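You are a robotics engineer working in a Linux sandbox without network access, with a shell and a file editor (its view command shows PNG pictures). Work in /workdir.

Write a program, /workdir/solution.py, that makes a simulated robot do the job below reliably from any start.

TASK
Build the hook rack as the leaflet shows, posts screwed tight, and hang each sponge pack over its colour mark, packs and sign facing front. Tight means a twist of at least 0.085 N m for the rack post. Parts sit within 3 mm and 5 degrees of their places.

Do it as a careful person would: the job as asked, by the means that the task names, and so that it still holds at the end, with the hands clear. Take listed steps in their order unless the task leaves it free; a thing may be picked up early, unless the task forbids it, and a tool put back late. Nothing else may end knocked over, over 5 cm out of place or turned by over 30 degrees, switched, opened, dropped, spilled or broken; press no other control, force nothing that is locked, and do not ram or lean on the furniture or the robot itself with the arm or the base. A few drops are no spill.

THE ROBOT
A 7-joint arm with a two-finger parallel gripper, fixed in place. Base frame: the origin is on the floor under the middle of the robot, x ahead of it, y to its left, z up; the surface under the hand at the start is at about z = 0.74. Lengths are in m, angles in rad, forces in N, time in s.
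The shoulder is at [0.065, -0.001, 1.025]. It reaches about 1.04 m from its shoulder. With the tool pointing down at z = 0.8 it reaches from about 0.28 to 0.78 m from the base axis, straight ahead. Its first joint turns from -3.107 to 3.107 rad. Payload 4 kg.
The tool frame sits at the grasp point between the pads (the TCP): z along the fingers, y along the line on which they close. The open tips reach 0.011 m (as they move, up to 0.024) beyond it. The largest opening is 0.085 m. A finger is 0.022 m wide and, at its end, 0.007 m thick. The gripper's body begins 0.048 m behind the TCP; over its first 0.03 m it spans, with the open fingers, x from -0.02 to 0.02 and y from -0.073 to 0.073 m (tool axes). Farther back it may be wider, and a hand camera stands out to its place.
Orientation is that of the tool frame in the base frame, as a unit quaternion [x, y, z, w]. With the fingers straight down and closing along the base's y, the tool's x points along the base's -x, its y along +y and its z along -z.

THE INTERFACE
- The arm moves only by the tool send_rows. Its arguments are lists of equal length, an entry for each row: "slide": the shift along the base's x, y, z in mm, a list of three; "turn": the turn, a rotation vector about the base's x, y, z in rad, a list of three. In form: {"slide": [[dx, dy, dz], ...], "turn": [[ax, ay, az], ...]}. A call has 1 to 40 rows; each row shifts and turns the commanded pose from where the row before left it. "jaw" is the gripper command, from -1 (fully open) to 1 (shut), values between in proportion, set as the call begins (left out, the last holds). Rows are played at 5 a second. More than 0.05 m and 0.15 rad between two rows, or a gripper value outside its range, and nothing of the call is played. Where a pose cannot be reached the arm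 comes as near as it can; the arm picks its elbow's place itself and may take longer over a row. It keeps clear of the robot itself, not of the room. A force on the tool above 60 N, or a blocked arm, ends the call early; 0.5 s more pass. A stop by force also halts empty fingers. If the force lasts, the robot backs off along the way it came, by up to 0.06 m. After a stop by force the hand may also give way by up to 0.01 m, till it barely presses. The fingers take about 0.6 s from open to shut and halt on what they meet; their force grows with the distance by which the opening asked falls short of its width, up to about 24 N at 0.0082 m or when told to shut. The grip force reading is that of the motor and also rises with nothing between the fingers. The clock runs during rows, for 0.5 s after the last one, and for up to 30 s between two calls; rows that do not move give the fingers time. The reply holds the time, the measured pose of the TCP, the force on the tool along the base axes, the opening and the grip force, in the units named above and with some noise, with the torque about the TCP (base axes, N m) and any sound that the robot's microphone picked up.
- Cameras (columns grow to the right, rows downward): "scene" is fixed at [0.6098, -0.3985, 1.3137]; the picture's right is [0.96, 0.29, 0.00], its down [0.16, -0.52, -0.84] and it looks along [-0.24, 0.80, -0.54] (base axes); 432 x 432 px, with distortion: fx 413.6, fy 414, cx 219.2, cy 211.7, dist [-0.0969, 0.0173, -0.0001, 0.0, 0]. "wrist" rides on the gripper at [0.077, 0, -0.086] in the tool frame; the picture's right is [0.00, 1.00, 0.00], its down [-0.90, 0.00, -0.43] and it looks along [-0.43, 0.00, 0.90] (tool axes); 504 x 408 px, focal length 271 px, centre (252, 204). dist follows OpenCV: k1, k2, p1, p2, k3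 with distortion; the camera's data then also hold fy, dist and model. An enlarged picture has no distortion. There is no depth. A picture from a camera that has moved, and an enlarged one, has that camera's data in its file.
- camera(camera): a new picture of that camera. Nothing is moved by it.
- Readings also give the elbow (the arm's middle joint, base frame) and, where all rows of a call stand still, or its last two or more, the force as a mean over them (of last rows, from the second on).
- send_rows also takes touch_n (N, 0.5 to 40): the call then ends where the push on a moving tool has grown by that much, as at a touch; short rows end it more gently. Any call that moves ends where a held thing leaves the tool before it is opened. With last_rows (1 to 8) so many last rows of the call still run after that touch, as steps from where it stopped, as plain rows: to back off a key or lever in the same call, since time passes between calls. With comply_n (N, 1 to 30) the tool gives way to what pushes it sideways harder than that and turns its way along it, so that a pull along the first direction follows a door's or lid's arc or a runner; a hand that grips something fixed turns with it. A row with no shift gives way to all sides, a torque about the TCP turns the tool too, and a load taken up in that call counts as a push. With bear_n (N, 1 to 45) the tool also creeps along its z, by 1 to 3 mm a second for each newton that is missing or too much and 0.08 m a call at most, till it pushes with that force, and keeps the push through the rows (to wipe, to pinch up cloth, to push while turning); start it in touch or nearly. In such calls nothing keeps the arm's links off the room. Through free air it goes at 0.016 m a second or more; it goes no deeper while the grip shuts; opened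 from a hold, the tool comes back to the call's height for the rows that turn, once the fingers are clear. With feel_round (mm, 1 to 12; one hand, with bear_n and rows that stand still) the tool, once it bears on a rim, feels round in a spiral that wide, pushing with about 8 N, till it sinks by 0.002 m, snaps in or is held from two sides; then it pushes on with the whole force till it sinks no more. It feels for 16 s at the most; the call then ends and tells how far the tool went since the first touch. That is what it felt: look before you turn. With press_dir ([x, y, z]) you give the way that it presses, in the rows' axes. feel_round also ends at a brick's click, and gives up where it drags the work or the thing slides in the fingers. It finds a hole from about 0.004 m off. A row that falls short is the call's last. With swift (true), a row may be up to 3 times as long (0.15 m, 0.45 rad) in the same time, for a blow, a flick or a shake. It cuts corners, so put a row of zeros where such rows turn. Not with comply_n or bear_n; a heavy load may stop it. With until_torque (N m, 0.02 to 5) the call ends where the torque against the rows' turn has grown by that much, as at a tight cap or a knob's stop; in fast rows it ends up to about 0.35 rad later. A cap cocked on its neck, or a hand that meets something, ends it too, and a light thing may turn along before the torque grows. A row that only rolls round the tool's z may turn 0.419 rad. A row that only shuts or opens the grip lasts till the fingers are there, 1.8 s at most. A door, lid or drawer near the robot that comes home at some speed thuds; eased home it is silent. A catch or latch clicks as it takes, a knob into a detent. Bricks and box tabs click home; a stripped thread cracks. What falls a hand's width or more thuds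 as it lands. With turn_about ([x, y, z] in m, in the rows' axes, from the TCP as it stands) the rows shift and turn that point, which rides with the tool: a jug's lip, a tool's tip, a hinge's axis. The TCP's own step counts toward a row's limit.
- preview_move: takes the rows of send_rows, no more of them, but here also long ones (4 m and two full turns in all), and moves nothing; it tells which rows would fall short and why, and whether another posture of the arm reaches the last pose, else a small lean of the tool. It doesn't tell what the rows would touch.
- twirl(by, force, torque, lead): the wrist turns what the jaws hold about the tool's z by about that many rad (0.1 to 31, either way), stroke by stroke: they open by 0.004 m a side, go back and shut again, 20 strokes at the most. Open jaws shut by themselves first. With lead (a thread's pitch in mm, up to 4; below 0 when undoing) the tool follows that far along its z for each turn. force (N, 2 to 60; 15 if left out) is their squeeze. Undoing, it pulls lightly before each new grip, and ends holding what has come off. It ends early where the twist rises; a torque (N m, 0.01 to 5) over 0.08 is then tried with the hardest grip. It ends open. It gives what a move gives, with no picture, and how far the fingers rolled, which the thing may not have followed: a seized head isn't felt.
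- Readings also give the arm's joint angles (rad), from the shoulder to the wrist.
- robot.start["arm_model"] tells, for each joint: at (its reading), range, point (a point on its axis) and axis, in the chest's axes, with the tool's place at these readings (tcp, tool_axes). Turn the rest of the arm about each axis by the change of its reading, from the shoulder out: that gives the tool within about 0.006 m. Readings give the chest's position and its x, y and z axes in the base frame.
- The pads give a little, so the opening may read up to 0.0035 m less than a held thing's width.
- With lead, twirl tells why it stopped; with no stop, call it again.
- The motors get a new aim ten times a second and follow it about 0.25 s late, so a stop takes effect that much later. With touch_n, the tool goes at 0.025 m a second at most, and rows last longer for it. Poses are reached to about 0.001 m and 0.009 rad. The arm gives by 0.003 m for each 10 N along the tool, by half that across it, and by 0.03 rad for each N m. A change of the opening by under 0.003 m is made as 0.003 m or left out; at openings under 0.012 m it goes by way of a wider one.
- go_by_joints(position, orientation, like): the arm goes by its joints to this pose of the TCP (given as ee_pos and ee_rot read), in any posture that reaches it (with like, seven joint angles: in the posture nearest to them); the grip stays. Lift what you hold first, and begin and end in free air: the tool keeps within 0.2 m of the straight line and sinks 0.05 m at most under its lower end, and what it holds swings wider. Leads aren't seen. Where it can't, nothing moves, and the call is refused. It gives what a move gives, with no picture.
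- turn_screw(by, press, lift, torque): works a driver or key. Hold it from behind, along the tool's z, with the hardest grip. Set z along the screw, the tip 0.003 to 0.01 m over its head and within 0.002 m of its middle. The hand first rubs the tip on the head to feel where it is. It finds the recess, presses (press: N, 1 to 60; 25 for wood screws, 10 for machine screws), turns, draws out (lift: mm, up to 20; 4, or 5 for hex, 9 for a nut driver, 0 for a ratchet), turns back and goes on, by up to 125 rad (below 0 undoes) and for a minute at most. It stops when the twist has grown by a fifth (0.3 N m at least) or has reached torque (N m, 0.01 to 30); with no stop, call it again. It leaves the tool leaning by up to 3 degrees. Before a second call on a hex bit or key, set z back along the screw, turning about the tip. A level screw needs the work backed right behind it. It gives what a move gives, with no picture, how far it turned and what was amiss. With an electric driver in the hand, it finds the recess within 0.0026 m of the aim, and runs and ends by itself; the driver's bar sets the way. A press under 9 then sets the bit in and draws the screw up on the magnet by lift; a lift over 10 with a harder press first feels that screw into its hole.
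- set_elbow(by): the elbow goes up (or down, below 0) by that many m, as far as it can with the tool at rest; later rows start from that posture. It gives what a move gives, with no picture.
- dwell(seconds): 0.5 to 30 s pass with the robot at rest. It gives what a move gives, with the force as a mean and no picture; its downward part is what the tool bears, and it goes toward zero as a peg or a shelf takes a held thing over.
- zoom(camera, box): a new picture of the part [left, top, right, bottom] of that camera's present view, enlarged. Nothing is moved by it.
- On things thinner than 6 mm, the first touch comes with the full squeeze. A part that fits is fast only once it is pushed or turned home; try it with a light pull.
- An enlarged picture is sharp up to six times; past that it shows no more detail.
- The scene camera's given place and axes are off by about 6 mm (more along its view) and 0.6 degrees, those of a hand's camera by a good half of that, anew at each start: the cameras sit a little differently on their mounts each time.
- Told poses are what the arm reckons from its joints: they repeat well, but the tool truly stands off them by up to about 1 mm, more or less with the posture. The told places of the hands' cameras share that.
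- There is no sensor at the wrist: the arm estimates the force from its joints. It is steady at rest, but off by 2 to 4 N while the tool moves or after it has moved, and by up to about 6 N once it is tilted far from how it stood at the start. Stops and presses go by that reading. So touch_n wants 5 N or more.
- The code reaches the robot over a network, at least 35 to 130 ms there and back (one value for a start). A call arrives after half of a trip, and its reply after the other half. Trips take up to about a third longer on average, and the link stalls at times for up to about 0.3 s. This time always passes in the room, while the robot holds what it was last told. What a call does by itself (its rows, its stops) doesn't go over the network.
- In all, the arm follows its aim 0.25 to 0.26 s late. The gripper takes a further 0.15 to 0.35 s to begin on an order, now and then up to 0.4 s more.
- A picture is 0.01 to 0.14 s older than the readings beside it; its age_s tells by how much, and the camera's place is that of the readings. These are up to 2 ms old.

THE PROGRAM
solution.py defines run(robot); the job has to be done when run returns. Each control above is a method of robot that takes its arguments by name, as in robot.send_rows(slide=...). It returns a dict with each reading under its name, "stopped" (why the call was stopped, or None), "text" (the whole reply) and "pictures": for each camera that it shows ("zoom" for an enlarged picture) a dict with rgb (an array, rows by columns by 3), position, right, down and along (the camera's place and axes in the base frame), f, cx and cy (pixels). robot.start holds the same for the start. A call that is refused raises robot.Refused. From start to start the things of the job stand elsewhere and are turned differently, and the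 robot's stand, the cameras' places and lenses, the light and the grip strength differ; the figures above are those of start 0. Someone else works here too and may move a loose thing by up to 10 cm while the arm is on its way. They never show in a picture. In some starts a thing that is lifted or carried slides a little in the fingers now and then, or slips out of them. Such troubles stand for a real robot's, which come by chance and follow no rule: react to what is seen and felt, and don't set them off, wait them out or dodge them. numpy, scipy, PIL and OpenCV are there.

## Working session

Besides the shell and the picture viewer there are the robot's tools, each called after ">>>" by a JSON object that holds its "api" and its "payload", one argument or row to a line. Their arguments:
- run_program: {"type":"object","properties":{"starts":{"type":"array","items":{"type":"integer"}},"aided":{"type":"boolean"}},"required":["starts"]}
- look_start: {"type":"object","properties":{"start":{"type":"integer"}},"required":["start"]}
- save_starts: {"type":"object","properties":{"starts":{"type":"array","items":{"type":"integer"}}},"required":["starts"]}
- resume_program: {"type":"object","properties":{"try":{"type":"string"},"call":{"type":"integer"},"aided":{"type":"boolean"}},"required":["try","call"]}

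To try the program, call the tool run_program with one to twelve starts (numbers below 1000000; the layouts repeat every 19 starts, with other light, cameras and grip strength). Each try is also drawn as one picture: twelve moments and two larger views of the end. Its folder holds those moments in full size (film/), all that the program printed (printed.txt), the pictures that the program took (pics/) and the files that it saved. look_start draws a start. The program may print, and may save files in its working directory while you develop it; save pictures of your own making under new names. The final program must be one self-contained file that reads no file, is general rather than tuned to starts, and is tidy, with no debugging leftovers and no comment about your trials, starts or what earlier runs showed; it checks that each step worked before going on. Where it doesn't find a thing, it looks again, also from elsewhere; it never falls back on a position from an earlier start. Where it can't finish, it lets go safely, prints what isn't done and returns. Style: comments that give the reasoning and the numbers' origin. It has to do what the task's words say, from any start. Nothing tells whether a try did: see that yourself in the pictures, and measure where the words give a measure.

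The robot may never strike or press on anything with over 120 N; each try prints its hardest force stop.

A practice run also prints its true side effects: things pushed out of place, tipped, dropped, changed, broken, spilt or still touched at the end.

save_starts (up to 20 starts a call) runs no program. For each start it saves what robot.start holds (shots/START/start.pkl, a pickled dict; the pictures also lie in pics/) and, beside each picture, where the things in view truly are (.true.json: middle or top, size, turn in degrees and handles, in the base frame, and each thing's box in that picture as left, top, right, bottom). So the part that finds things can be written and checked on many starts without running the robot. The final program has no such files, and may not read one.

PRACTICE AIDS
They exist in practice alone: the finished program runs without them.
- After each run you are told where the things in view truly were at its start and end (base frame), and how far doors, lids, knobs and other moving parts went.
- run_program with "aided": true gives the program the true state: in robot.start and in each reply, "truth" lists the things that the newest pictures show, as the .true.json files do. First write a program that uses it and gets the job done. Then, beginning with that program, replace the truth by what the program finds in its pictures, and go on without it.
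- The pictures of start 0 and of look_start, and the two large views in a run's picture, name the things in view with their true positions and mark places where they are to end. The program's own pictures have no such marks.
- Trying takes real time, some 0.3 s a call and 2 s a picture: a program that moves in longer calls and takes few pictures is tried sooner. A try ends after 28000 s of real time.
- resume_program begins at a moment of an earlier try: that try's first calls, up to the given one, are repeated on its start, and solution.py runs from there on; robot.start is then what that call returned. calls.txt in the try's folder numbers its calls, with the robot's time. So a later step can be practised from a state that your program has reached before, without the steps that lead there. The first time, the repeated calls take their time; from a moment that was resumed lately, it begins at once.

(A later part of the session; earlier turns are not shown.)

>>> {"api": "run_program", "payload": {
  "starts": [15,17,1,2,5],
  "aided": true
}}

```text
start 15: the program ran to its end; ended at 1035 s after 491 calls; force stops 0; side effects: none; picture: runs/031_start15/film.png
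truly, at the start (base frame, m): hook rack base middle [0.513, 0.345, 0.751], turned -39.0 degrees; notched bar middle [0.371, 0.213, 0.749], turned -37.0 degrees; saddle hook middle [0.538, 0.082, 0.771], turned -58.0 degrees; saddle hook middle [0.562, 0.043, 0.771], turned -58.0 degrees; saddle hook middle [0.585, 0.005, 0.771], turned -58.0 degrees; pink sponge pack middle [0.33, 0.461, 0.785], turned -64.0 degrees; orange sponge pack middle [0.372, 0.556, 0.785], turned 102.0 degrees; purple sponge pack middle [0.25, 0.363, 0.785], turned -53.0 degrees; hook rack sign middle [0.418, 0.283, 0.766], turned -43.0 degrees; rack post middle [0.733, 0.289, 0.818], turned 113.0 degrees; rack post middle [0.708, 0.126, 0.818], turned 158.0 degrees; face powder box middle [0.11, 0.52, 0.752], turned -45.0 degrees; address label middle [0.285, 0.653, 0.815], turned -45.0 degrees; mascara box middle [0.177, 0.601, 0.751], turned -45.0 degrees; label feeder middle [0.33, 0.697, 0.777], turned -45.0 degrees
truly, at the end (base frame, m): hook rack base middle [0.513, 0.345, 0.751], turned -38.0 degrees; notched bar middle [0.534, 0.372, 0.881], turned -38.0 degrees; saddle hook middle [0.516, 0.349, 0.876], turned -38.0 degrees; saddle hook middle [0.461, 0.393, 0.876], turned -38.0 degrees; saddle hook middle [0.571, 0.306, 0.876], turned -38.0 degrees; pink sponge pack middle [0.459, 0.39, 0.838], turned -39.0 degrees; orange sponge pack middle [0.513, 0.345, 0.838], turned -39.0 degrees; purple sponge pack middle [0.568, 0.302, 0.838], turned -40.0 degrees; hook rack sign middle [0.534, 0.372, 0.916], turned -38.0 degrees; rack post middle [0.437, 0.45, 0.831], turned 123.0 degrees; rack post middle [0.632, 0.294, 0.831], turned 172.0 degrees; hook holder middle [0.581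, 0.054, 0.76], turned -58.0 degrees; hook rack leaflet middle [0.657, 0.609, 0.873], turned -49.0 degrees; address label middle [0.285, 0.653, 0.815], turned -45.0 degrees
truly, parts that move: brown carton right top flap turns from 90 (shut) to 0 (open) degrees: -0 at the start, -0 to -0 on the way, -0 at the end; brown carton back top flap turns from 90 (shut) to 0 (open) degrees: 0 at the start, 0 to 0 on the way, 0 at the end; brown carton right bottom flap turns from 90 (shut) to 0 (open) degrees: -0 at the start, -0 to -0 on the way, -0 at the end; brown carton back bottom flap turns from 90 (shut) to 0 (open) degrees: 0 at the start, 0 to 0 on the way, 0 at the end; brown carton right wall turns from 90 (shut) to 0 (open) degrees: 2 at the start, 2 to 2 on the way, 2 at the end
Setback: the arm stopped: stopped in row 15: the held thing left the tool; the commanded pose is now the measured one
Setback: the arm stopped: stopped in row 8: the held thing left the tool; the commanded pose is now the measured one
DONE

start 17: the program ran to its end; ended at 1720 s after 819 calls; force stops 0; side effects: none; picture: runs/031_start17/film.png
truly, at the start (base frame, m): hook rack base middle [0.494, 0.395, 0.751], turned -35.0 degrees; notched bar middle [0.331, 0.287, 0.749], turned -44.0 degrees; saddle hook middle [0.492, 0.178, 0.746], turned -135.0 degrees; saddle hook middle [0.558, 0.117, 0.771], turned -54.0 degrees; saddle hook middle [0.584, 0.08, 0.771], turned -54.0 degrees; pink sponge pack middle [0.297, 0.489, 0.785], turned -37.0 degrees; orange sponge pack middle [0.333, 0.54, 0.785], turned -65.0 degrees; purple sponge pack middle [0.184, 0.398, 0.785], turned -48.0 degrees; hook rack sign middle [0.405, 0.3, 0.766], turned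 -45.0 degrees; rack post middle [0.699, 0.293, 0.818], turned 105.0 degrees; rack post middle [0.677, 0.225, 0.75], turned 171.0 degrees; label feeder middle [0.294, 0.733, 0.777], turned -45.0 degrees; hook rack leaflet middle [0.696, 0.571, 0.873], turned -29.0 degrees; hook holder middle [0.575, 0.13, 0.76], turned -54.0 degrees
truly, at the end (base frame, m): hook rack base middle [0.493, 0.395, 0.751], turned -35.0 degrees; notched bar middle [0.513, 0.424, 0.881], turned 145.0 degrees; saddle hook middle [0.497, 0.4, 0.877], turned -35.0 degrees; saddle hook middle [0.44, 0.44, 0.877], turned -35.0 degrees; saddle hook middle [0.404, 0.272, 0.769], turned -46.0 degrees; pink sponge pack middle [0.297, 0.489, 0.785], turned -37.0 degrees; orange sponge pack middle [0.333, 0.54, 0.785], turned -65.0 degrees; purple sponge pack middle [0.184, 0.398, 0.785], turned -48.0 degrees; hook rack sign middle [0.408, 0.303, 0.766], turned -46.0 degrees; rack post middle [0.411, 0.496, 0.831], turned -12.0 degrees; rack post middle [0.616, 0.352, 0.831], turned -73.0 degrees; hook holder middle [0.576, 0.13, 0.76], turned -54.0 degrees; hook rack leaflet middle [0.696, 0.571, 0.873], turned -29.0 degrees; address label middle [0.25, 0.688, 0.815], turned -45.0 degrees
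truly, parts that move: brown carton back top flap turns from 90 (shut) to 0 (open) degrees: 0 at the start, 0 to 0 on the way, 0 at the end; brown carton back wall turns from 90 (shut) to 0 (open) degrees: 178 at the start, 178 to 178 on the way, 178 at the end; brown carton back bottom flap turns from 90 (shut) to 0 (open) degrees: 0 at the start, 0 to 0 on the way, 0 at the end; brown carton right top flap turns from 90 (shut) to 0 (open) degrees: -0 at the start, -0 to -0 on the way, -0 at the end; brown carton right wall turns from 90 (shut) to 0 (open) degrees: 2 at the start, 2 to 2 on the way, 2 at the end; brown carton right bottom flap turns from 90 (shut) to 0 (open) degrees: -0 at the start, -0 to -0 on the way, -0 at the end
Setback: the arm stopped: test drop
Setback: no hook is to be found
Setback: no hook is to be found
Setback: no hook is to be found
Setback: no hook is to be found
Setback: no hook is to be found
('NOT DONE', 'right hook')

start 1: the program ran to its end; ended at 1045 s after 431 calls; force stops 0; side effects: none; picture: runs/031_start1/film.png
truly, at the start (base frame, m): hook rack base middle [0.542, 0.308, 0.751], turned 126.0 degrees; notched bar middle [0.367, 0.169, 0.749], turned -37.0 degrees; saddle hook middle [0.567, 0.018, 0.771], turned -22.0 degrees; saddle hook middle [0.608, 0.001, 0.771], turned -22.0 degrees; saddle hook middle [0.65, -0.016, 0.771], turned -22.0 degrees; pink sponge pack middle [0.309, 0.378, 0.785], turned -41.0 degrees; orange sponge pack middle [0.326, 0.466, 0.785], turned -81.0 degrees; purple sponge pack middle [0.236, 0.346, 0.785], turned -4.0 degrees; hook rack sign middle [0.431, 0.227, 0.766], turned -50.0 degrees; rack post middle [0.72, 0.2, 0.818], turned 125.0 degrees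; rack post middle [0.773, 0.133, 0.75], turned 39.0 degrees; address label middle [0.285, 0.582, 0.815], turned -45.0 degrees
truly, at the end (base frame, m): hook rack base middle [0.531, 0.303, 0.751], turned 124.0 degrees; notched bar middle [0.503, 0.284, 0.881], turned 124.0 degrees; saddle hook middle [0.527, 0.3, 0.877], turned 124.0 degrees; saddle hook middle [0.566, 0.241, 0.877], turned 124.0 degrees; saddle hook middle [0.685, 0.142, 0.75], turned 90.0 degrees; pink sponge pack middle [0.309, 0.378, 0.785], turned -41.0 degrees; orange sponge pack middle [0.326, 0.466, 0.785], turned -81.0 degrees; purple sponge pack middle [0.236, 0.346, 0.785], turned -4.0 degrees; hook rack sign middle [0.431, 0.227, 0.766], turned -50.0 degrees; rack post middle [0.572, 0.18, 0.831], turned 117.0 degrees; rack post middle [0.433, 0.388, 0.831], turned 138.0 degrees; hook holder middle [0.616, 0.02, 0.76], turned -22.0 degrees; hook rack leaflet middle [0.72, 0.488, 0.873], turned -60.0 degrees; address label middle [0.285, 0.582, 0.815], turned -45.0 degrees; label feeder middle [0.33, 0.626, 0.777], turned -45.0 degrees
truly, parts that move: brown carton right top flap turns from 90 (shut) to 0 (open) degrees: -0 at the start, -0 to -0 on the way, -0 at the end; brown carton back bottom flap turns from 90 (shut) to 0 (open) degrees: 0 at the start, 0 to 0 on the way, 0 at the end; brown carton right wall turns from 90 (shut) to 0 (open) degrees: 2 at the start, 2 to 2 on the way, 2 at the end; brown carton right bottom flap turns from 90 (shut) to 0 (open) degrees: -0 at the start, -0 to -0 on the way, -0 at the end; brown carton back wall turns from 90 (shut) to 0 (open) degrees: 178 at the start, 178 to 178 on the way, 178 at the end
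Setback: the arm stopped: test drop
Setback: there is no clear way for the hand
Setback: there is no clear way for the hand
Setback: there is no clear way for the hand
Setback: there is no clear way for the hand
Setback: the rack isn't where it was
('NOT DONE', 'right hook')

start 2: the program ran to its end; ended at 1125 s after 532 calls; force stops 0; side effects: none; picture: runs/031_start2/film.png
truly, at the start (base frame, m): hook rack base middle [0.539, 0.392, 0.751], turned -46.0 degrees; notched bar middle [0.413, 0.293, 0.749], turned 137.0 degrees; saddle hook middle [0.561, 0.106, 0.771], turned -56.0 degrees; saddle hook middle [0.586, 0.068, 0.771], turned -56.0 degrees; saddle hook middle [0.611, 0.031, 0.771], turned -56.0 degrees; pink sponge pack middle [0.324, 0.472, 0.785], turned -37.0 degrees; orange sponge pack middle [0.397, 0.577, 0.785], turned -42.0 degrees; purple sponge pack middle [0.303, 0.551, 0.785], turned -36.0 degrees; hook rack sign middle [0.505, 0.277, 0.766], turned -43.0 degrees; rack post middle [0.671, 0.259, 0.818], turned 110.0 degrees; rack post middle [0.746, 0.222, 0.818], turned 114.0 degrees; face powder box middle [0.145, 0.555, 0.752], turned -45.0 degrees; mascara box middle [0.212, 0.636, 0.751], turned -45.0 degrees; address label middle [0.32, 0.688, 0.815], turned -45.0 degrees; brown carton right bottom flap middle [0.058, 0.674, 0.744], turned to -0.0 degrees (shut 90.0, open 0.0); brown carton back bottom flap middle [0.034, 0.692, 0.751], turned to 0.0 degrees (shut 90.0, open 0.0)
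truly, at the end (base frame, m): hook rack base middle [0.539, 0.392, 0.751], turned -46.0 degrees; notched bar middle [0.564, 0.415, 0.881], turned -46.0 degrees; saddle hook middle [0.591, 0.345, 0.876], turned -46.0 degrees; saddle hook middle [0.494, 0.446, 0.876], turned -46.0 degrees; saddle hook middle [0.543, 0.395, 0.876], turned -46.0 degrees; pink sponge pack middle [0.492, 0.443, 0.838], turned -46.0 degrees; orange sponge pack middle [0.541, 0.393, 0.838], turned -47.0 degrees; purple sponge pack middle [0.588, 0.343, 0.838], turned -46.0 degrees; hook rack sign middle [0.563, 0.415, 0.916], turned -46.0 degrees; rack post middle [0.651, 0.326, 0.831], turned 123.0 degrees; rack post middle [0.477, 0.506, 0.831], turned 152.0 degrees; hook holder middle [0.604, 0.081, 0.76], turned -57.0 degrees; hook rack leaflet middle [0.718, 0.552, 0.873], turned -54.0 degrees; address label middle [0.32, 0.688, 0.815], turned -45.0 degrees; face powder box middle [0.145, 0.555, 0.752], turned -45.0 degrees
truly, parts that move: brown carton right bottom flap turns from 90 (shut) to 0 (open) degrees: -0 at the start, -0 to -0 on the way, -0 at the end; brown carton back bottom flap turns from 90 (shut) to 0 (open) degrees: 0 at the start, 0 to 0 on the way, 0 at the end; brown carton right wall turns from 90 (shut) to 0 (open) degrees: 2 at the start, 2 to 2 on the way, 2 at the end; brown carton right top flap turns from 90 (shut) to 0 (open) degrees: -0 at the start, -0 to -0 on the way, -0 at the end
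Setback: the bar isn't where it was
DONE

start 5: the program ran to its end; ended at 1023 s after 489 calls; force stops 0; side effects: none; picture: runs/031_start5/film.png
truly, at the start (base frame, m): hook rack base middle [0.465, 0.463, 0.751], turned -55.0 degrees; notched bar middle [0.494, 0.606, 0.749], turned -48.0 degrees; saddle hook middle [0.538, 0.224, 0.771], turned -19.0 degrees; saddle hook middle [0.581, 0.21, 0.771], turned -19.0 degrees; saddle hook middle [0.623, 0.196, 0.771], turned -19.0 degrees; pink sponge pack middle [0.25, 0.587, 0.785], turned -64.0 degrees; orange sponge pack middle [0.342, 0.674, 0.785], turned 152.0 degrees; purple sponge pack middle [0.176, 0.486, 0.785], turned -164.0 degrees; hook rack sign middle [0.388, 0.355, 0.766], turned -40.0 degrees; rack post middle [0.688, 0.347, 0.818], turned 100.0 degrees; rack post middle [0.69, 0.267, 0.818], turned 155.0 degrees; hook holder middle [0.588, 0.231, 0.76], turned -19.0 degrees; lip balm middle [0.714, 0.085, 0.773], turned -45.0 degrees; face cream jar middle [0.765, 0.136, 0.762], turned -45.0 degrees; roll-on perfume middle [0.813, 0.184, 0.78], turned -45.0 degrees; serum bottle middle [0.857, 0.228, 0.784], turned -45.0 degrees
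truly, at the end (base frame, m): hook rack base middle [0.465, 0.463, 0.751], turned -55.0 degrees; notched bar middle [0.493, 0.482, 0.881], turned -55.0 degrees; saddle hook middle [0.43, 0.523, 0.877], turned -55.0 degrees; saddle hook middle [0.393, 0.549, 0.758], turned -12.0 degrees; saddle hook middle [0.335, 0.465, 0.75], turned 60.0 degrees; pink sponge pack middle [0.25, 0.587, 0.785], turned -64.0 degrees; orange sponge pack middle [0.342, 0.674, 0.785], turned 152.0 degrees; purple sponge pack middle [0.176, 0.486, 0.785], turned -164.0 degrees; hook rack sign middle [0.388, 0.355, 0.766], turned -40.0 degrees; rack post middle [0.423, 0.586, 0.831], turned 146.0 degrees; rack post middle [0.565, 0.38, 0.831], turned 174.0 degrees; hook holder middle [0.587, 0.23, 0.76], turned -18.0 degrees
truly, parts that move: brown carton back wall turns from 90 (shut) to 0 (open) degrees: 178 at the start, 178 to 178 on the way, 178 at the end; brown carton right wall turns from 90 (shut) to 0 (open) degrees: 2 at the start, 2 to 2 on the way, 2 at the end; brown carton back bottom flap turns from 90 (shut) to 0 (open) degrees: 0 at the start, 0 to 0 on the way, 0 at the end; brown carton right bottom flap turns from 90 (shut) to 0 (open) degrees: -0 at the start, -0 to -0 on the way, -0 at the end; brown carton back top flap turns from 90 (shut) to 0 (open) degrees: 0 at the start, 0 to 0 on the way, 0 at the end; brown carton right top flap turns from 90 (shut) to 0 (open) degrees: -0 at the start, -0 to -0 on the way, -0 at the end
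Setback: the arm stopped: test drop
Setback: the arm stopped: test drop
Setback: the left hook won't go on
Setback: the left hook won't go on
Setback: the left hook won't go on
('NOT DONE', 'left hook')
```

```bash
cd /workdir; wc -l src/*.py; ls runs | tail -12; cat tools/brief.sh; cat tools/build.sh
```

```text
    88 src/a_head.py
   135 src/b_shape.py
    83 src/c_models.py
   192 src/d_vision.py
   236 src/e_find.py
   182 src/f_arm.py
   392 src/g_scene.py
   894 src/h_job.py
    12 src/i_run.py
    76 src/y_debug.py
    27 src/z_run.py
  2317 total
029_start17
029_start4
029_start8
030_start13
030_start15
030_start17
030_start4
031_start1
031_start15
031_start17
031_start2
031_start5
#!/bin/bash
# brief.sh RUN : troubles, injections and the worst checks of each start
for d in /workdir/runs/$1_*; do echo "== $(basename $d)"; grep -E "TROUBLE|INJECT|flipped|missed|Error|TRUE" $d/log.txt | sed "/TRUE/!s/^\(.\{100\}\).*/\1/"
grep CHECK $d/log.txt | sed 's/.*CHECK //' | awk '{n=$1; if($2!~/^\[/) n=substr($1,1,1) $2; printf "%s %s/%s ", n, $(NF-2), $(NF-1)} END{print ""}'; done
#!/bin/bash
cd /workdir; cat src/[a-z]_*.py > solution.py; python3 -c "import ast;ast.parse(open('solution.py').read())"; wc -l solution.py
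```

```bash
cd /workdir; cat src/h_job.py
```

```text
# ---------------------------------------------------------------- the job

class Slot:
    """A place in the rack for one part, which comes down into it from a height.

    The part is in once it is no more than slack short of its place.
    """

    def __init__(self, name, kind, place, height=0.0, slack=2.0):
        self.name, self.kind, self.place, self.height, self.slack = name, kind, place, height, slack
        self.offers = PACK_OFFERS if kind is PACKS else OFFERS


# Where a part won't go on, it is offered again this far aside (mm, mm, degrees), as the fits are close.
OFFERS = [shift(x, y) @ turn(Z * yaw * DEG) for x, y, yaw in (
    (0, 0, 0), (0, 0.8, 0), (0, -0.8, 0), (1.3, 0, 0), (-1.3, 0, 0), (0, 0, 0.5), (0, 0, -0.5), (0, 1.8, 0), (0, -1.8, 0))]
# For a pack its hook is taken to dip and swivel by these degrees: earlier packs tip the bar by up to 3.
PACK_OFFERS = [turn((dip * DEG, 0, yaw * DEG)) for dip, yaw in ((1.2, 0), (3.2, 0), (-0.8, 0), (1.2, 2), (1.2, -2), (5, 0))]
BAR_Y, BAR_Z = STUDS[0][1], PLATE + SHOULDER + 0.5
HOOKS_Z = BAR_Z + NOTCH_FLOOR + ROD_Z
SIDES = ("left", "middle", "right")
PACK_Y = -34.0  # the leaflet's view from above has the packs this far in front of the bar
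# In the leaflet's order. Each part starts about 10 mm above whatever it goes onto.
# A post sinks onto its stud only as far as the thread's start, about 5 mm above the plate.
SLOTS = ([Slot(f"{side} post", POSTS, shift(x, y, PLATE), 22, 7.5) for side, (x, y) in zip(SIDES[::2], STUDS)]
         + [Slot("bar", BARS, shift(0, BAR_Y, BAR_Z), 47, 5)]
         + [Slot(f"{side} hook", HOOKS, shift(x, BAR_Y, BAR_Z + NOTCH_FLOOR), 32, 2.2) for side, x in zip(SIDES, MARKS)]
         + [Slot(f"{side} pack", PACKS, shift(x, BAR_Y + PACK_Y, BAR_Z + NOTCH_FLOOR + ROD_Z - 6 - HOLE_Z), 0, 4)
            for side, x in zip(SIDES, MARKS)]
         + [Slot("sign", SIGNS, shift(0, BAR_Y, BAR_Z + BAR_HEIGHT), 29, 6)])
HOOK_SAG = 3 * DEG  # the play of its saddle lets a hook dip by this much
LEVELLING = [grip for x in (-35, 35) for grip in grips((x, 0, 6), Y, [0], 6, 0)]  # on the bar, between the hooks
DRAW = 2.5      # the rings' play of 0.7 mm, and what the arm gives under about 3 N
PRESS = 14      # N: with what a part is pushed home; the pads hold about twice that
SHOVING = 8     # the opening with which a part is pushed: a broad front, with no gap for a hook's saddle
RELEASE = 8     # how much wider than a part the fingers open to let it go
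TWIST = 0.15    # N m: well over the 0.085 asked for, as the wrist only estimates it
REACH = 695     # how far from its first axis the arm can hold a post upright over a stud
SETBACKS = 8    # the job is given up after so many in a row


class Job:
    def __init__(self, robot):
        self.robot, self.arm = robot, Arm(robot)
        self.scene, self.mark_colours, self.surveyed = None, None, False
        self.held, self.grip, self.hold = None, None, None  # the part, how it is held, its pose in the tool
        self.setbacks = 0

    # ------------------------------------------------------------ getting about

    def body(self):
        shape = hand(round(self.arm.opening))
        return shape + self.held.kind.shape.moved(self.hold) if self.held else shape

    def play(self, poses, **options):
        stopped = self.arm.play(poses, **options)
        if stopped:
            raise Trouble(f"the arm stopped: {stopped}")

    def move(self, goal, speed=20, **options):
        self.play(glide(self.arm.tool, goal, speed), **options)

    def ways(self, goal):
        """Ways up, across and down to a pose, the lowest first, as the arguments for each leg's glide.

        A part is rather carried round things than high over them, as long as it stays over the table.
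        """
        arm = self.arm

        def raised(T, height, upright):
            T = pose((*T[:2, 3], max(T[2, 3], height)), tool_axes(tool_yaw(T)) if upright else T[:3, :3])
            return T if arm.strain(T) < 1.5 else arm.within_reach(T, T[:3, 3])

        lowest, halfway = max(arm.tool[2, 3], goal[2, 3]), (arm.tool + goal)[:3, 3] / 2
        aside = unit(np.cross((goal - arm.tool)[:3, 3], Z))
        bows = [by * aside for by in (0, 50, -50, 100, -100, 150, -150)
                if by == 0 or self.held and self.scene.on_table(halfway + by * aside)]
        for height, upright in itertools.product([0, *np.arange(lowest, max(lowest, 1100) + 90, 30)], (False, True)):
            up, over = (raised(T, height, upright) if height else T for T in (arm.tool, goal))
            spin = wrap(tool_yaw(over) - tool_yaw(up))
            turns = [(spin, 0), (spin - np.copysign(FULL, spin), 0), (spin, FULL), (spin, -FULL)]
            for turning, bow in itertools.product(turns, bows):
                yield [(arm.tool, up), (up, over, *turning, bow), (over, goal)]

    def clear_way(self, goal):
        """The lowest way to a pose that passes well clear of everything, or None.

        If it can, it also leaves room for the held part to slide or swing down in the fingers.
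        """
        arm, body = self.arm, self.body()
        points = self.scene.obstacles(self.held) if self.scene else np.zeros((0, 3))
        ends = [(T[:3, 3], min(8, clearance(points, body, T) - 1.5)) for T in (arm.tool, goal)]
        if ends[1][1] < 0:
            return None

        def clear(T, sag):
            # Near its ends a way may be as tight as they are.
            wanted = min(20, *(room + max(0, np.linalg.norm(T[:3, 3] - end) - 90) / 4 for end, room in ends))
            sag = min(sag, *(np.linalg.norm(T[:2, 3] - end[:2]) for end, _ in ends))
            return clearance(points, body, T) >= wanted and all(
                clearance(points, self.held.kind.shape, shift(z=-by) @ T @ self.hold) > 2 for by in np.arange(sag, 10, -15))

        for sag in (self.held.kind.sag, 0) if self.held else (0,):
            for legs in self.ways(goal):
                poses = [T for a, b, *more in legs for T in glide(a, b, 25, *more)]
                if arm.can_follow(poses[1:]) and all(clear(T, sag) for T in poses):
                    return legs
        return None

    def travel(self, goal):
        arm = self.arm
        if arm.flipped and not self.held:
            LOG('flipped', arm.reply['joint angles'])
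            arm.unwind()
        legs = self.clear_way(goal)
        if not legs:
            raise Trouble("there is no clear way for the hand")
        self.play([T for a, b, *more in legs for T in glide(a, b, 30 if self.held else 45, *more)])
        arm.raise_elbow()
        if np.linalg.norm((arm.tool - goal)[:3, 3]) > 30:  #DBG
            LOG('missed', (arm.tool - goal)[:3, 3], rotvec(arm.tool @ inv(goal)), arm.reply['joint angles'])  #DBG

    def reach(self, goal):
        """Travel to a pose that has to be met closely."""
        arm = self.arm
        self.travel(goal)
        if np.linalg.norm((arm.tool - goal)[:3, 3]) > 2:  # as when it set out pressing on something
            self.move(goal, 8, touch_n=10)
        if np.linalg.norm((arm.tool - goal)[:3, 3]) > 4 or np.linalg.norm(rotvec(arm.tool @ inv(goal))) > 0.04:
            LOG('missed', (arm.tool - goal)[:3, 3], rotvec(arm.tool @ inv(goal)), arm.reply['joint angles'])
            raise Trouble("the arm fell short of a pose")

    def look_from(self, point, out, aside, up, pitch=15, yaw=0):
        """Bring the camera to a place given from a point, as the robot faces it.

        If there is no room or reach for that, it goes higher, and then nearer to the robot.
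        """
        azimuth = bearing(point - self.arm.shoulder)
        points, body = self.scene.obstacles(self.held), self.body()
        for nearer, more in itertools.product((0, 70, 140, 210), range(0, 200, 20)):
            eye = point + (out - nearer) * heading(azimuth) + aside * heading(azimuth + HALF / 2) + (up + more) * Z
            T = self.arm.viewpoint(eye, azimuth + yaw * DEG, pitch)
            if self.arm.strain(T) < np.inf and clearance(points, body, T) > 25:
                return self.travel(T)
        raise Trouble("no room to look from")

    # ------------------------------------------------------------ finding things

    def prepare(self):
        """Find the base, calibrate the camera on it, and survey the table."""
        arm = self.arm
        start = arm.azimuth(arm.tool)
        arm.unwind()
        arm.jaws(85)
        for radius, swing in itertools.product((520, 620, 430), (-20, -40, 0, -60, 20, -80, 40, 60)):
            azimuth = start + swing * DEG
            self.travel(arm.viewpoint(arm.shoulder * [1, 1, 0] + radius * heading(azimuth) + 1180 * Z, azimuth, 22))
            base = find_base(arm.picture())
            if base is not None:
                break
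        else:
            raise Trouble("the base is nowhere to be seen")
        self.scene = scene = Scene(base)
        views, close = [], []
        # From this high the hand clears the posts, and on the robot's side it clears the leaflet.
        marks = apply(base, np.vstack(BASE.drawn)[:, :3])
        for out, aside, pitch, yaw in ((-130, 0, 25, 0), (-20, 150, 0, 80), (-20, -90, 35, 80), (60, 0, 0, 0),
                                       (-20, -150, 0, -80), (-20, 90, 35, -80)):
            self.look_from(marks.mean(0), out, aside, 320, pitch, yaw)
            views.append(arm.picture())
            close.append(arm.close_up(marks))
        arm.mount, scene.base, score = calibrate(close, arm.close_up(apply(arm.tool, Shape(pads(arm.opening)).corners)), base)
        LOG('mount', arm.mount[:3, 3], rotvec(arm.mount) * 1000, desc(scene.base), score)
        if score < 0.5:
            raise Trouble("the camera's calibration doesn't fit")
        for view in views:
            view.remount(arm.mount)
        scene.table_colour = table_colour(views, scene.base)
        self.mark_colours = [hue(views, apply(scene.base, circle((x, MARK_Y, PLATE), 6)[:, :3])) for x in MARKS]
        self.survey(views)
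        self.surveyed = True

    def survey(self, views=(), shift_by=0):
        """Look over the whole table; shift_by moves the viewpoints, to see past what hid something."""
        scene, views = self.scene, list(views)
        centre = scene.base[:3, 3]
        self.arm.jaws(85)
        for out, aside, pitch in ((20, 280, 18), (20, 0, 18), (20, -280, 18), (-190, -260, 20), (-190, 0, 15), (-190, 260, 20)):
            self.look_from(centre, out + shift_by / 2, aside + shift_by, 400, pitch)
            views.append(self.arm.mosaic())
        middle = pose((*centre[:2], TABLE)) @ turn(Z * bearing(centre - self.arm.shoulder)) @ shift(x=-30)
        half = (340, 520)
        if scene.leaflet is None:
            field = Field(views, middle, half, scene.table_colour, 4)
            field.explain(BASE, scene.base, flat=True)
            guess = field.search(LEAFLET_FOOT, turn(-Z * 135 * DEG), 1, HALF / 2)[0]  # it faces the robot
            scene.leaflet = fit(LEAFLET_FOOT, guess, views, (5, 5, 0.5, 0.3, 0.3, 2), (4, 2, 1))[0]
        field = scene.take_stock(views, middle, half)
        scene.clutter = field.clutter()
        if scene.complete and all(thing.score > 0.9 * thing.kind.sure for thing in scene.loose):
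            scene.strangers = scene.clutter
        scene.note_ground(field.grid[field.top])

    def find_rack(self):
        """Look for the base again after it has moved."""
        arm, scene, views = self.arm, self.scene, []
        arm.jaws(85)
        for aside in (-110, 110):
            self.look_from(scene.base[:3, 3], -60, aside, 400)
            views.append(arm.picture())
        for base in (B for B in map(find_base, views) if B is not None):
            scene.move_rack(pose((*base[:2, 3], scene.base[2, 3])) @ turn(Z * bearing(base[:3, 0])))
        scene.remeasure_rack(views, 3)
        self.survey(views)

    def close_ups(self, thing, extra=False):
        """Whole and enlarged pictures of a thing, from its left and right."""
        arm, whole, close = self.arm, [], []
        if arm.opening < 80:
            arm.jaws(85)
        side = np.sign(np.cross(thing.middle - arm.shoulder, arm.tool[:3, 3] - thing.middle)[2]) or 1
        for out, aside, pitch in [(-60, 90 * side, 15), (-60, -90 * side, 15)] + [(90, 0, 0)] * extra:
            self.look_from(thing.middle, out, aside, 220, pitch)
            whole.append(arm.picture())
            close.append(arm.close_up(thing.solid.corners))
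        return whole, close

    def face(self, thing, views):
        """Tell a part's front from its back; if these views don't, by looking squarely at its faces."""
        arm, others = self.arm, self.scene.others(thing)
        thing.read_print(views, others)
        normal = apply(turn(-Z * bearing(thing.middle - arm.shoulder)), thing.pose[:3, 1])
        for out, aside, _ in sorted([170 * normal, -170 * normal], key=lambda v: v[0]):
            if not thing.faced:
                self.look_from(thing.middle, out, aside, 220, 15 - out / 7)
                thing.read_print([arm.close_up(thing.solid.corners)], others)

    def candidates(self, slot):
        """The loose parts that could go into a slot: first one that is at it, then upright and plain ones."""
        things = [t for t in self.scene.loose if t.kind is slot.kind]
        if slot.kind is PACKS:
            wanted = MARKS.index(round(slot.place[0, 3]))
            things = [t for t in things if np.argmax(np.array(self.mark_colours) @ t.colour) == wanted]
        middle = apply(self.scene.base @ slot.place, slot.kind.middle)
        return sorted(things, key=lambda t: (t.snags, np.linalg.norm(t.middle - middle) > 45, t.pose[2, 2] < 0.9, -t.score))

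    def nearly_in(self, thing, slot):
        off = inv(self.scene.base @ slot.place) @ thing.pose
        return (thing.kind is not POSTS and np.linalg.norm(off[:3, 3]) < 35
                and min(np.linalg.norm(rotvec(off @ turn(Z * spin))) for spin in thing.kind.spins) < 25 * DEG)

    def confirm(self, thing, again):
        """Measure a loose part closely. If it isn't there, search round its place. Tells whether it is known now."""
        scene = self.scene
        whole, close = self.close_ups(thing, extra=again)
        others = scene.others(thing)
        now = thing.remeasured(close, others, closely=True)
        LOG('close', thing.kind.name, desc(now.pose), round(now.score, 2), (now.middle - thing.middle))
        if now.score > thing.kind.sure and scene.possible(now):
            thing.pose, thing.score = now.pose, now.score
            if not thing.faced:
                self.face(thing, close)
            return thing.faced
        scene.loose.remove(thing)
        if again and thing.score > 0:
            scene.mirages.append(thing)
        self.search_round(thing.middle, whole)
        return False

    def search_round(self, point, views):
        patch = pose((*point[:2], TABLE)) @ turn(Z * bearing(point - self.arm.shoulder))
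        self.scene.take_stock(views, patch, (170, 170), leaning=True)

    def hunt(self, attempt):
< truncated lines 277-626 >
...sts(thing):
                routes = [[P @ turn(Z * spin) for P in route]
                          for route in self.parking(thing, rest, thing.kind.grips) for spin in thing.kind.spins]
                _, route = self.first_clear(thing.kind, tool, self.ranked(tool, routes), points,
                                            arm.opening, arm.opening + RELEASE)
                if route and self.clear_way(route[0] @ tool):
                    self.reach(route[0] @ tool)
                    break
            self.follow([shift(z=TABLE - arm.tool[2, 3]) @ arm.tool @ self.hold], 5)
            self.let_go()
            # It may have slid far in the fingers, so its height is better told by the table.
            thing.pose = shift(z=TABLE - thing.solid.corners[:, 2].min()) @ thing.pose
            return
        if thing:  # it has dropped, so it is first looked for on the table below
            T = arm.tool @ self.hold
            self.held, thing.pose = None, pose((*T[:2, 3], TABLE)) @ turn(Z * bearing(T[:3, 0])) @ thing.kind.rests[0][0]
            thing.faced, thing.score = not thing.kind.front, 0.0
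            arm.jaws(self.grip.gap)
        arm.move(arm.drawn_back(arm.tool, 60), 10)

    def check_doubts(self):
        """Look closely at the parts that have dropped, or that matched only weakly from afar."""
        for _ in range(5):
            doubtful = [t for t in self.scene.loose if t.kind.holds and t.score < 0.9 * t.kind.sure]
            if doubtful:
                self.confirm(min(doubtful, key=lambda thing: thing.score), True)

    def regain(self):
        """Find all loose parts again, before the hand comes near one unawares."""
        self.check_doubts()
        if not self.scene.complete:
            self.hunt(self.setbacks)

    # ------------------------------------------------------------ fitting a part

    def farthest_stud(self, base):
        return max(np.linalg.norm((apply(base, (*stud, 0)) - self.arm.shoulder)[:2]) for stud in STUDS)

    def fetch_base(self):
        """Draw the base nearer, by as little as lets the upright hand reach over both studs with ease."""
        arm, scene = self.arm, self.scene
        # Two fingertips behind its far edge steer it like a wheelbarrow.
        far = np.sign((scene.base[:3, 3] - arm.shoulder) @ scene.base[:3, 1])
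        goals = [scene.base @ turn(Z * yaw * DEG / 2) @ shift(y=-far * way) @ turn(Z * yaw * DEG / 2)
                 for way in range(10, 47, 4) for yaw in sorted(range(-12, 13, 2), key=abs)]
        goal = min(goals, key=lambda B: max(self.farthest_stud(B), REACH - 30))
        for _ in range(4):
            self.clear_round(apply(goal, BASE.cloud), 12)
        if scene.neighbour(apply(goal, BASE.cloud), 3, None):
            raise Trouble("a part lies in the base's way")
        arm.jaws(70)
        points = scene.obstacles()
        tools = [pose((0, far * (BASE.corners[:, 1].max() + 11), 3), frame(turn(X * far * lean * DEG)[:3, :3] @ -Z, side * X))
                 @ shift(z=-fingertip(70)) for lean in (0, 6, 12, 18) for side in (1, -1)]
        behind = scene.base @ shift(y=far * 8)
        tool = min(tools, key=lambda T: arm.strain(shift(z=30) @ behind @ T) + abs(arm.posture(behind @ T)[3]) / 5
                   + 9 * (clearance(points, hand(70), behind @ T) < 1))
        self.reach(shift(z=30) @ behind @ tool)
        self.move(behind @ tool, 4, touch_n=8)
        # It takes up to 20 N to slide the base.
        arm.play(glide(arm.tool, scene.base @ tool, 3) + glide(scene.base @ tool, goal @ tool, 3), touch_n=36)
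        scene.adrift = True
        self.move(pose(far * 6 * goal[:3, 1]) @ arm.tool, 4)
        self.move(shift(z=30) @ arm.tool, 10)
        self.find_rack()
        if self.farthest_stud(scene.base) > REACH:
            raise Trouble("the base is still too far away")

    def install(self, slot):
        scene = self.scene
        for _ in range(6):
            thing = self.locate(slot)
            # A part that is on already, but not in its place, needs only the route's last step.
            first = -2 if self.nearly_in(thing, slot) else 0
            route = self.route(slot)[first:]
            cloud = thing.kind.shape.cloud[::4]
            swept = np.vstack([apply(P, cloud) for P in route])
            if self.clear_round(swept, 4, thing):  # another part lies in its way
                continue
            plan = self.plan(thing, [route], True)
            if plan:
                break
            # It may have to be set down better, or the hand may be hemmed in at either end.
            if not (self.park(thing, self.fitting_grips(thing, route))
                    or self.clear_round(apply(thing.pose, cloud), 60, thing) or self.clear_round(swept, 30, thing)
                    or self.shove(thing)):
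                raise Trouble(f"there is no way to grip the {thing.kind.name}")
        else:
            raise Trouble(f"no grip takes the {thing.kind.name} to its place")
        grip, start, route = plan
        spin = inv(self.route(slot)[-1]) @ route[-1]
        self.pick(thing, grip, start)
        if first:
            self.follow(route[:1], 14)
        else:
            self.carry(route[0])
        self.insert(slot, first, spin)
        self.let_go()
        scene.loose.remove(thing)
        thing.pose, scene.fitted[slot.name] = self.route(slot)[-1], thing
        whole, close = self.close_ups(thing, extra=slot.kind.long)  # views from along an edge don't tell its height
        scene.remeasure_rack(whole, 2)
        if not self.check(slot, close):
            raise Trouble(f"the {slot.name} isn't in its place")

    def insert(self, slot, first, spin):
        """Bring the held part from the start of its route into its slot."""
        arm = self.arm

        def short_of(P):
            if not self.holding():
                return 0.0  # it may well have dropped into its place, which the check will show
            if slot.kind.long and arm.opening > self.grip.width + 1.2:
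                return np.inf  # it levers the fingers apart: a ring has run down beside its pin
            felt = np.linalg.norm((arm.tool @ offered - P)[:3, 3])
            if slot.kind is POSTS and felt < slot.slack:
                return felt  # it is pushed along its length, so unlike the others it can't have swung aside
            self.measure_hold(in_rack=True)
            seen = np.linalg.norm((arm.tool @ self.hold - P)[:3, 3])
            # If the sign's far ring stands on its pin, the near one swings down as though all had slid home.
            return max(felt, seen) if slot.kind is SIGNS else seen

        for offer in slot.offers:
            view = self.measure_hold(in_rack=bool(first))
            self.scene.remeasure_rack([view, arm.picture()], 1)
            route = [P @ spin for P in self.route(slot, offer)[first:]]
            offered, passed = self.hold, self.follow(route)
            short = short_of(route[-1])
            LOG('short', round(short, 2), np.linalg.norm((arm.tool - route[-1] @ inv(self.hold))[:3, 3]).round(2), arm.force, arm.opening)
            # One that is on but rubs is pushed home, and rings always are.
            if (slot.kind.long or short > slot.slack) and short < slot.height - 15 and self.holding():
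                self.follow([shift(z=-3) @ route[-1]], PRESS)
                short = short_of(route[-1])
                LOG('pushed', round(short, 2), arm.force, arm.opening)
            if short < slot.slack and (slot.kind is not POSTS or self.screw(shift(z=short) @ route[-1])):
                return
            arm.play(passed[::-1])
        raise Trouble(f"the {slot.name} won't go on")

    def level_bar(self):
        """Right the bar, which the packs have tipped by the play of its rings, some 4 degrees.

        The fingers reach down past the sign, square the bar between their pads and draw it to the
        front. That takes up the play, so the rings lean on the pins and can't tip again.
        """
        arm, scene = self.arm, self.scene
        bar, gap = scene.fitted["bar"], 22
        points = scene.obstacles(bar)
        tool = min((bar.pose @ grip.tool for grip in LEVELLING),
                   key=lambda T: arm.strain(T) + abs(arm.posture(T)[3]) / 5 + 9 * (clearance(points, hand(gap), T) < 1.5))
        above = shift(z=80) @ tool  # the sign's top is 70 mm above the bar's foot
        above = arm.within_reach(above, apply(above, Z * fingertip(gap)))
        arm.jaws(gap)
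        self.reach(above)
        self.move(tool, 5, touch_n=8)
        arm.jaws(0)
        F, width = arm.force @ scene.base[:3, :3], arm.opening  #DBG
        self.move(pose(-DRAW * scene.base[:3, 1]) @ tool, 1.5)
        LOG('level', F.round(1), (arm.force @ scene.base[:3, :3]).round(1), width, arm.opening)
        arm.jaws(gap)
        self.move(tool, 5)
        self.move(above, 8)

    def screw(self, P):
        """Screw down the held post, which stands on its stud at that pose. Tells whether it came tight."""
        arm, start = self.arm, self.arm.tool
        if self.by_pin() or angle_between(arm.tool[:3, 2], -Z) > 2.5 * DEG:  # the hand has to turn about its axis
            arm.jaws(self.grip.gap)
            self.move(P @ self.grip.tool, 4, touch_n=8)
            self.hold = inv(self.grip.tool)
            LOG('regrip')
        for _ in range(3):  # the thread has about seven turns, and a call makes about four
            stopped = arm.note(self.robot.twirl(by=31, force=20, torque=TWIST, lead=1.25))
            LOG("twirl", arm.reply["time_s"], round(start[2, 3] - arm.tool[2, 3], 2), arm.reply["torque"], arm.reply["text"].split("chest axes")[1][54:].replace("\n", "; "))
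            if stopped:
                return True
        arm.jaws(0)
        return False

    def in_place(self, slot, views, margin):
        """Whether the views show a fitted part in its place. Gives that, and the part as measured."""
        scene, thing = self.scene, self.scene.fitted[slot.name]
        place = scene.base @ slot.place @ turn(X * HOOK_SAG * (slot.kind is HOOKS))
        others = scene.others(thing)
        fits = [thing.remeasured(views, others, closely=True)]
        if slot.kind.long:  # one ring may have missed, and stand on its pin (4 degrees) or beside it (3 degrees)
            missed = [thing.pose @ turn(angles * DEG, x * X) for x, _ in STUDS for angles in (np.sign(x) * 4 * Y, 3 * Z, -3 * Z)]
            fits += [Thing(slot.kind, T).remeasured(views, others, leaning=True) for T in missed]
        now = max(fits, key=lambda found: found.score + 0.03 * (found is fits[0]))
        off = now.middle - apply(place, slot.kind.middle)
        turned = (angle_between(now.pose[:3, 2], Z) if slot.kind is POSTS
                  else np.linalg.norm(rotvec(inv(place) @ now.pose)))
        D = inv(place) @ now.pose  #DBG
        LOG('CHECK', slot.name, off @ place[:3, :3], rotvec(D) / DEG, round(np.linalg.norm(off), 1), round(now.score, 2), self.arm.reply['time_s'])
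        # A little inside the 3 mm and 5 degrees that are allowed. Heights are harder to measure from above.
        return (now.score > 0.8 * slot.kind.sure / margin and np.hypot(*off[:2]) < 2.6 * margin
                and abs(off[2]) < 3 * margin and turned < 4.4 * DEG * margin), now

    def check(self, slot, views, margin=1.0):
        """Measure a fitted part. If a second look also shows it out of place, it counts as loose again."""
        scene, thing = self.scene, self.scene.fitted[slot.name]
        hangs = slot.kind in (HOOKS, PACKS)
        # Bar and sign have been felt to sit on their pins, whose play is finer than what pictures tell.
        margin = 2.0 if slot.kind.long else max(margin, 1.2 * (slot.kind is POSTS))
        good, now = self.in_place(slot, views, margin)
        if not good:
            good, now = self.in_place(slot, self.close_ups(thing, extra=True)[1], margin)
        if hangs or not good:
            thing.pose, thing.score = now.pose, now.score
        if not good:
            scene.loose.append(scene.fitted.pop(slot.name))
        return good

    def inspect(self):
        """Look the finished rack over, as later steps may have upset earlier ones."""
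        scene, views = self.scene, []
        middle = apply(scene.base, (0, 0, BAR_Z - 20))
        corners = np.vstack([thing.solid.corners for thing in scene.fitted.values()])
        for aside in (-110, 0, 110):
            self.look_from(middle, -90, aside, 230, 20)
            views.append(self.arm.close_up(corners))
        scene.remeasure_rack(views, 1)
        # The parts now hide each other, so they are measured less finely than when they were fitted.
        upset = [slot.name for slot in SLOTS if not self.check(slot, views, 1.25 if slot.kind is PACKS else 1.6)]
        if upset:
            if "sign" in scene.fitted:  # it may be in the way, and it goes on last again
                scene.loose.append(scene.fitted.pop("sign"))
            raise Trouble(f"no longer in place: {', '.join(upset)}")

    def undone(self):
        return [slot for slot in SLOTS if not self.scene or slot.name not in self.scene.fitted]

    def build(self):
        """Do the job, starting afresh from the first open step after each setback. Tells whether it is done."""
        most, last = 0, self.setbacks  # the most parts that were fitted yet, and the count of setbacks by then
        while self.setbacks < last + SETBACKS:
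            try:
                if self.setbacks:
                    self.free_hand()
                if not self.surveyed:
                    self.prepare()
                if self.scene.adrift:
                    self.find_rack()
                self.regain()
                if not self.scene.fitted and self.farthest_stud(self.scene.base) > REACH:
                    self.fetch_base()
                for slot in self.undone():
                    SNAP(self, SLOTS.index(slot))
                    self.install(slot)
                    if len(self.scene.fitted) > most:
                        most, last = len(self.scene.fitted), self.setbacks
                self.level_bar()
                self.inspect()
                return True
            except (Trouble, self.robot.Refused, ValueError) as trouble:  # the last: too little was seen to compute with
                LOG('TROUBLE', trouble, _tb.format_exc() if isinstance(trouble, ValueError) else '')
                print("Setback:", trouble)
                self.setbacks += 1
        return False

    def give_up(self):
        """Let go and lift the hand clear. If no free place is found, a part is set down right where it is."""
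        arm = self.arm
        with suppress(Trouble, self.robot.Refused, ValueError):
            self.free_hand()
        if self.holding():
            arm.move(shift(z=TABLE - arm.tool[2, 3]) @ arm.tool, 5, touch_n=5)
            arm.jaws(self.grip.width + RELEASE)
        arm.move(shift(z=max(0, HIGH - arm.tool[2, 3])) @ arm.tool, 5, touch_n=15)
```

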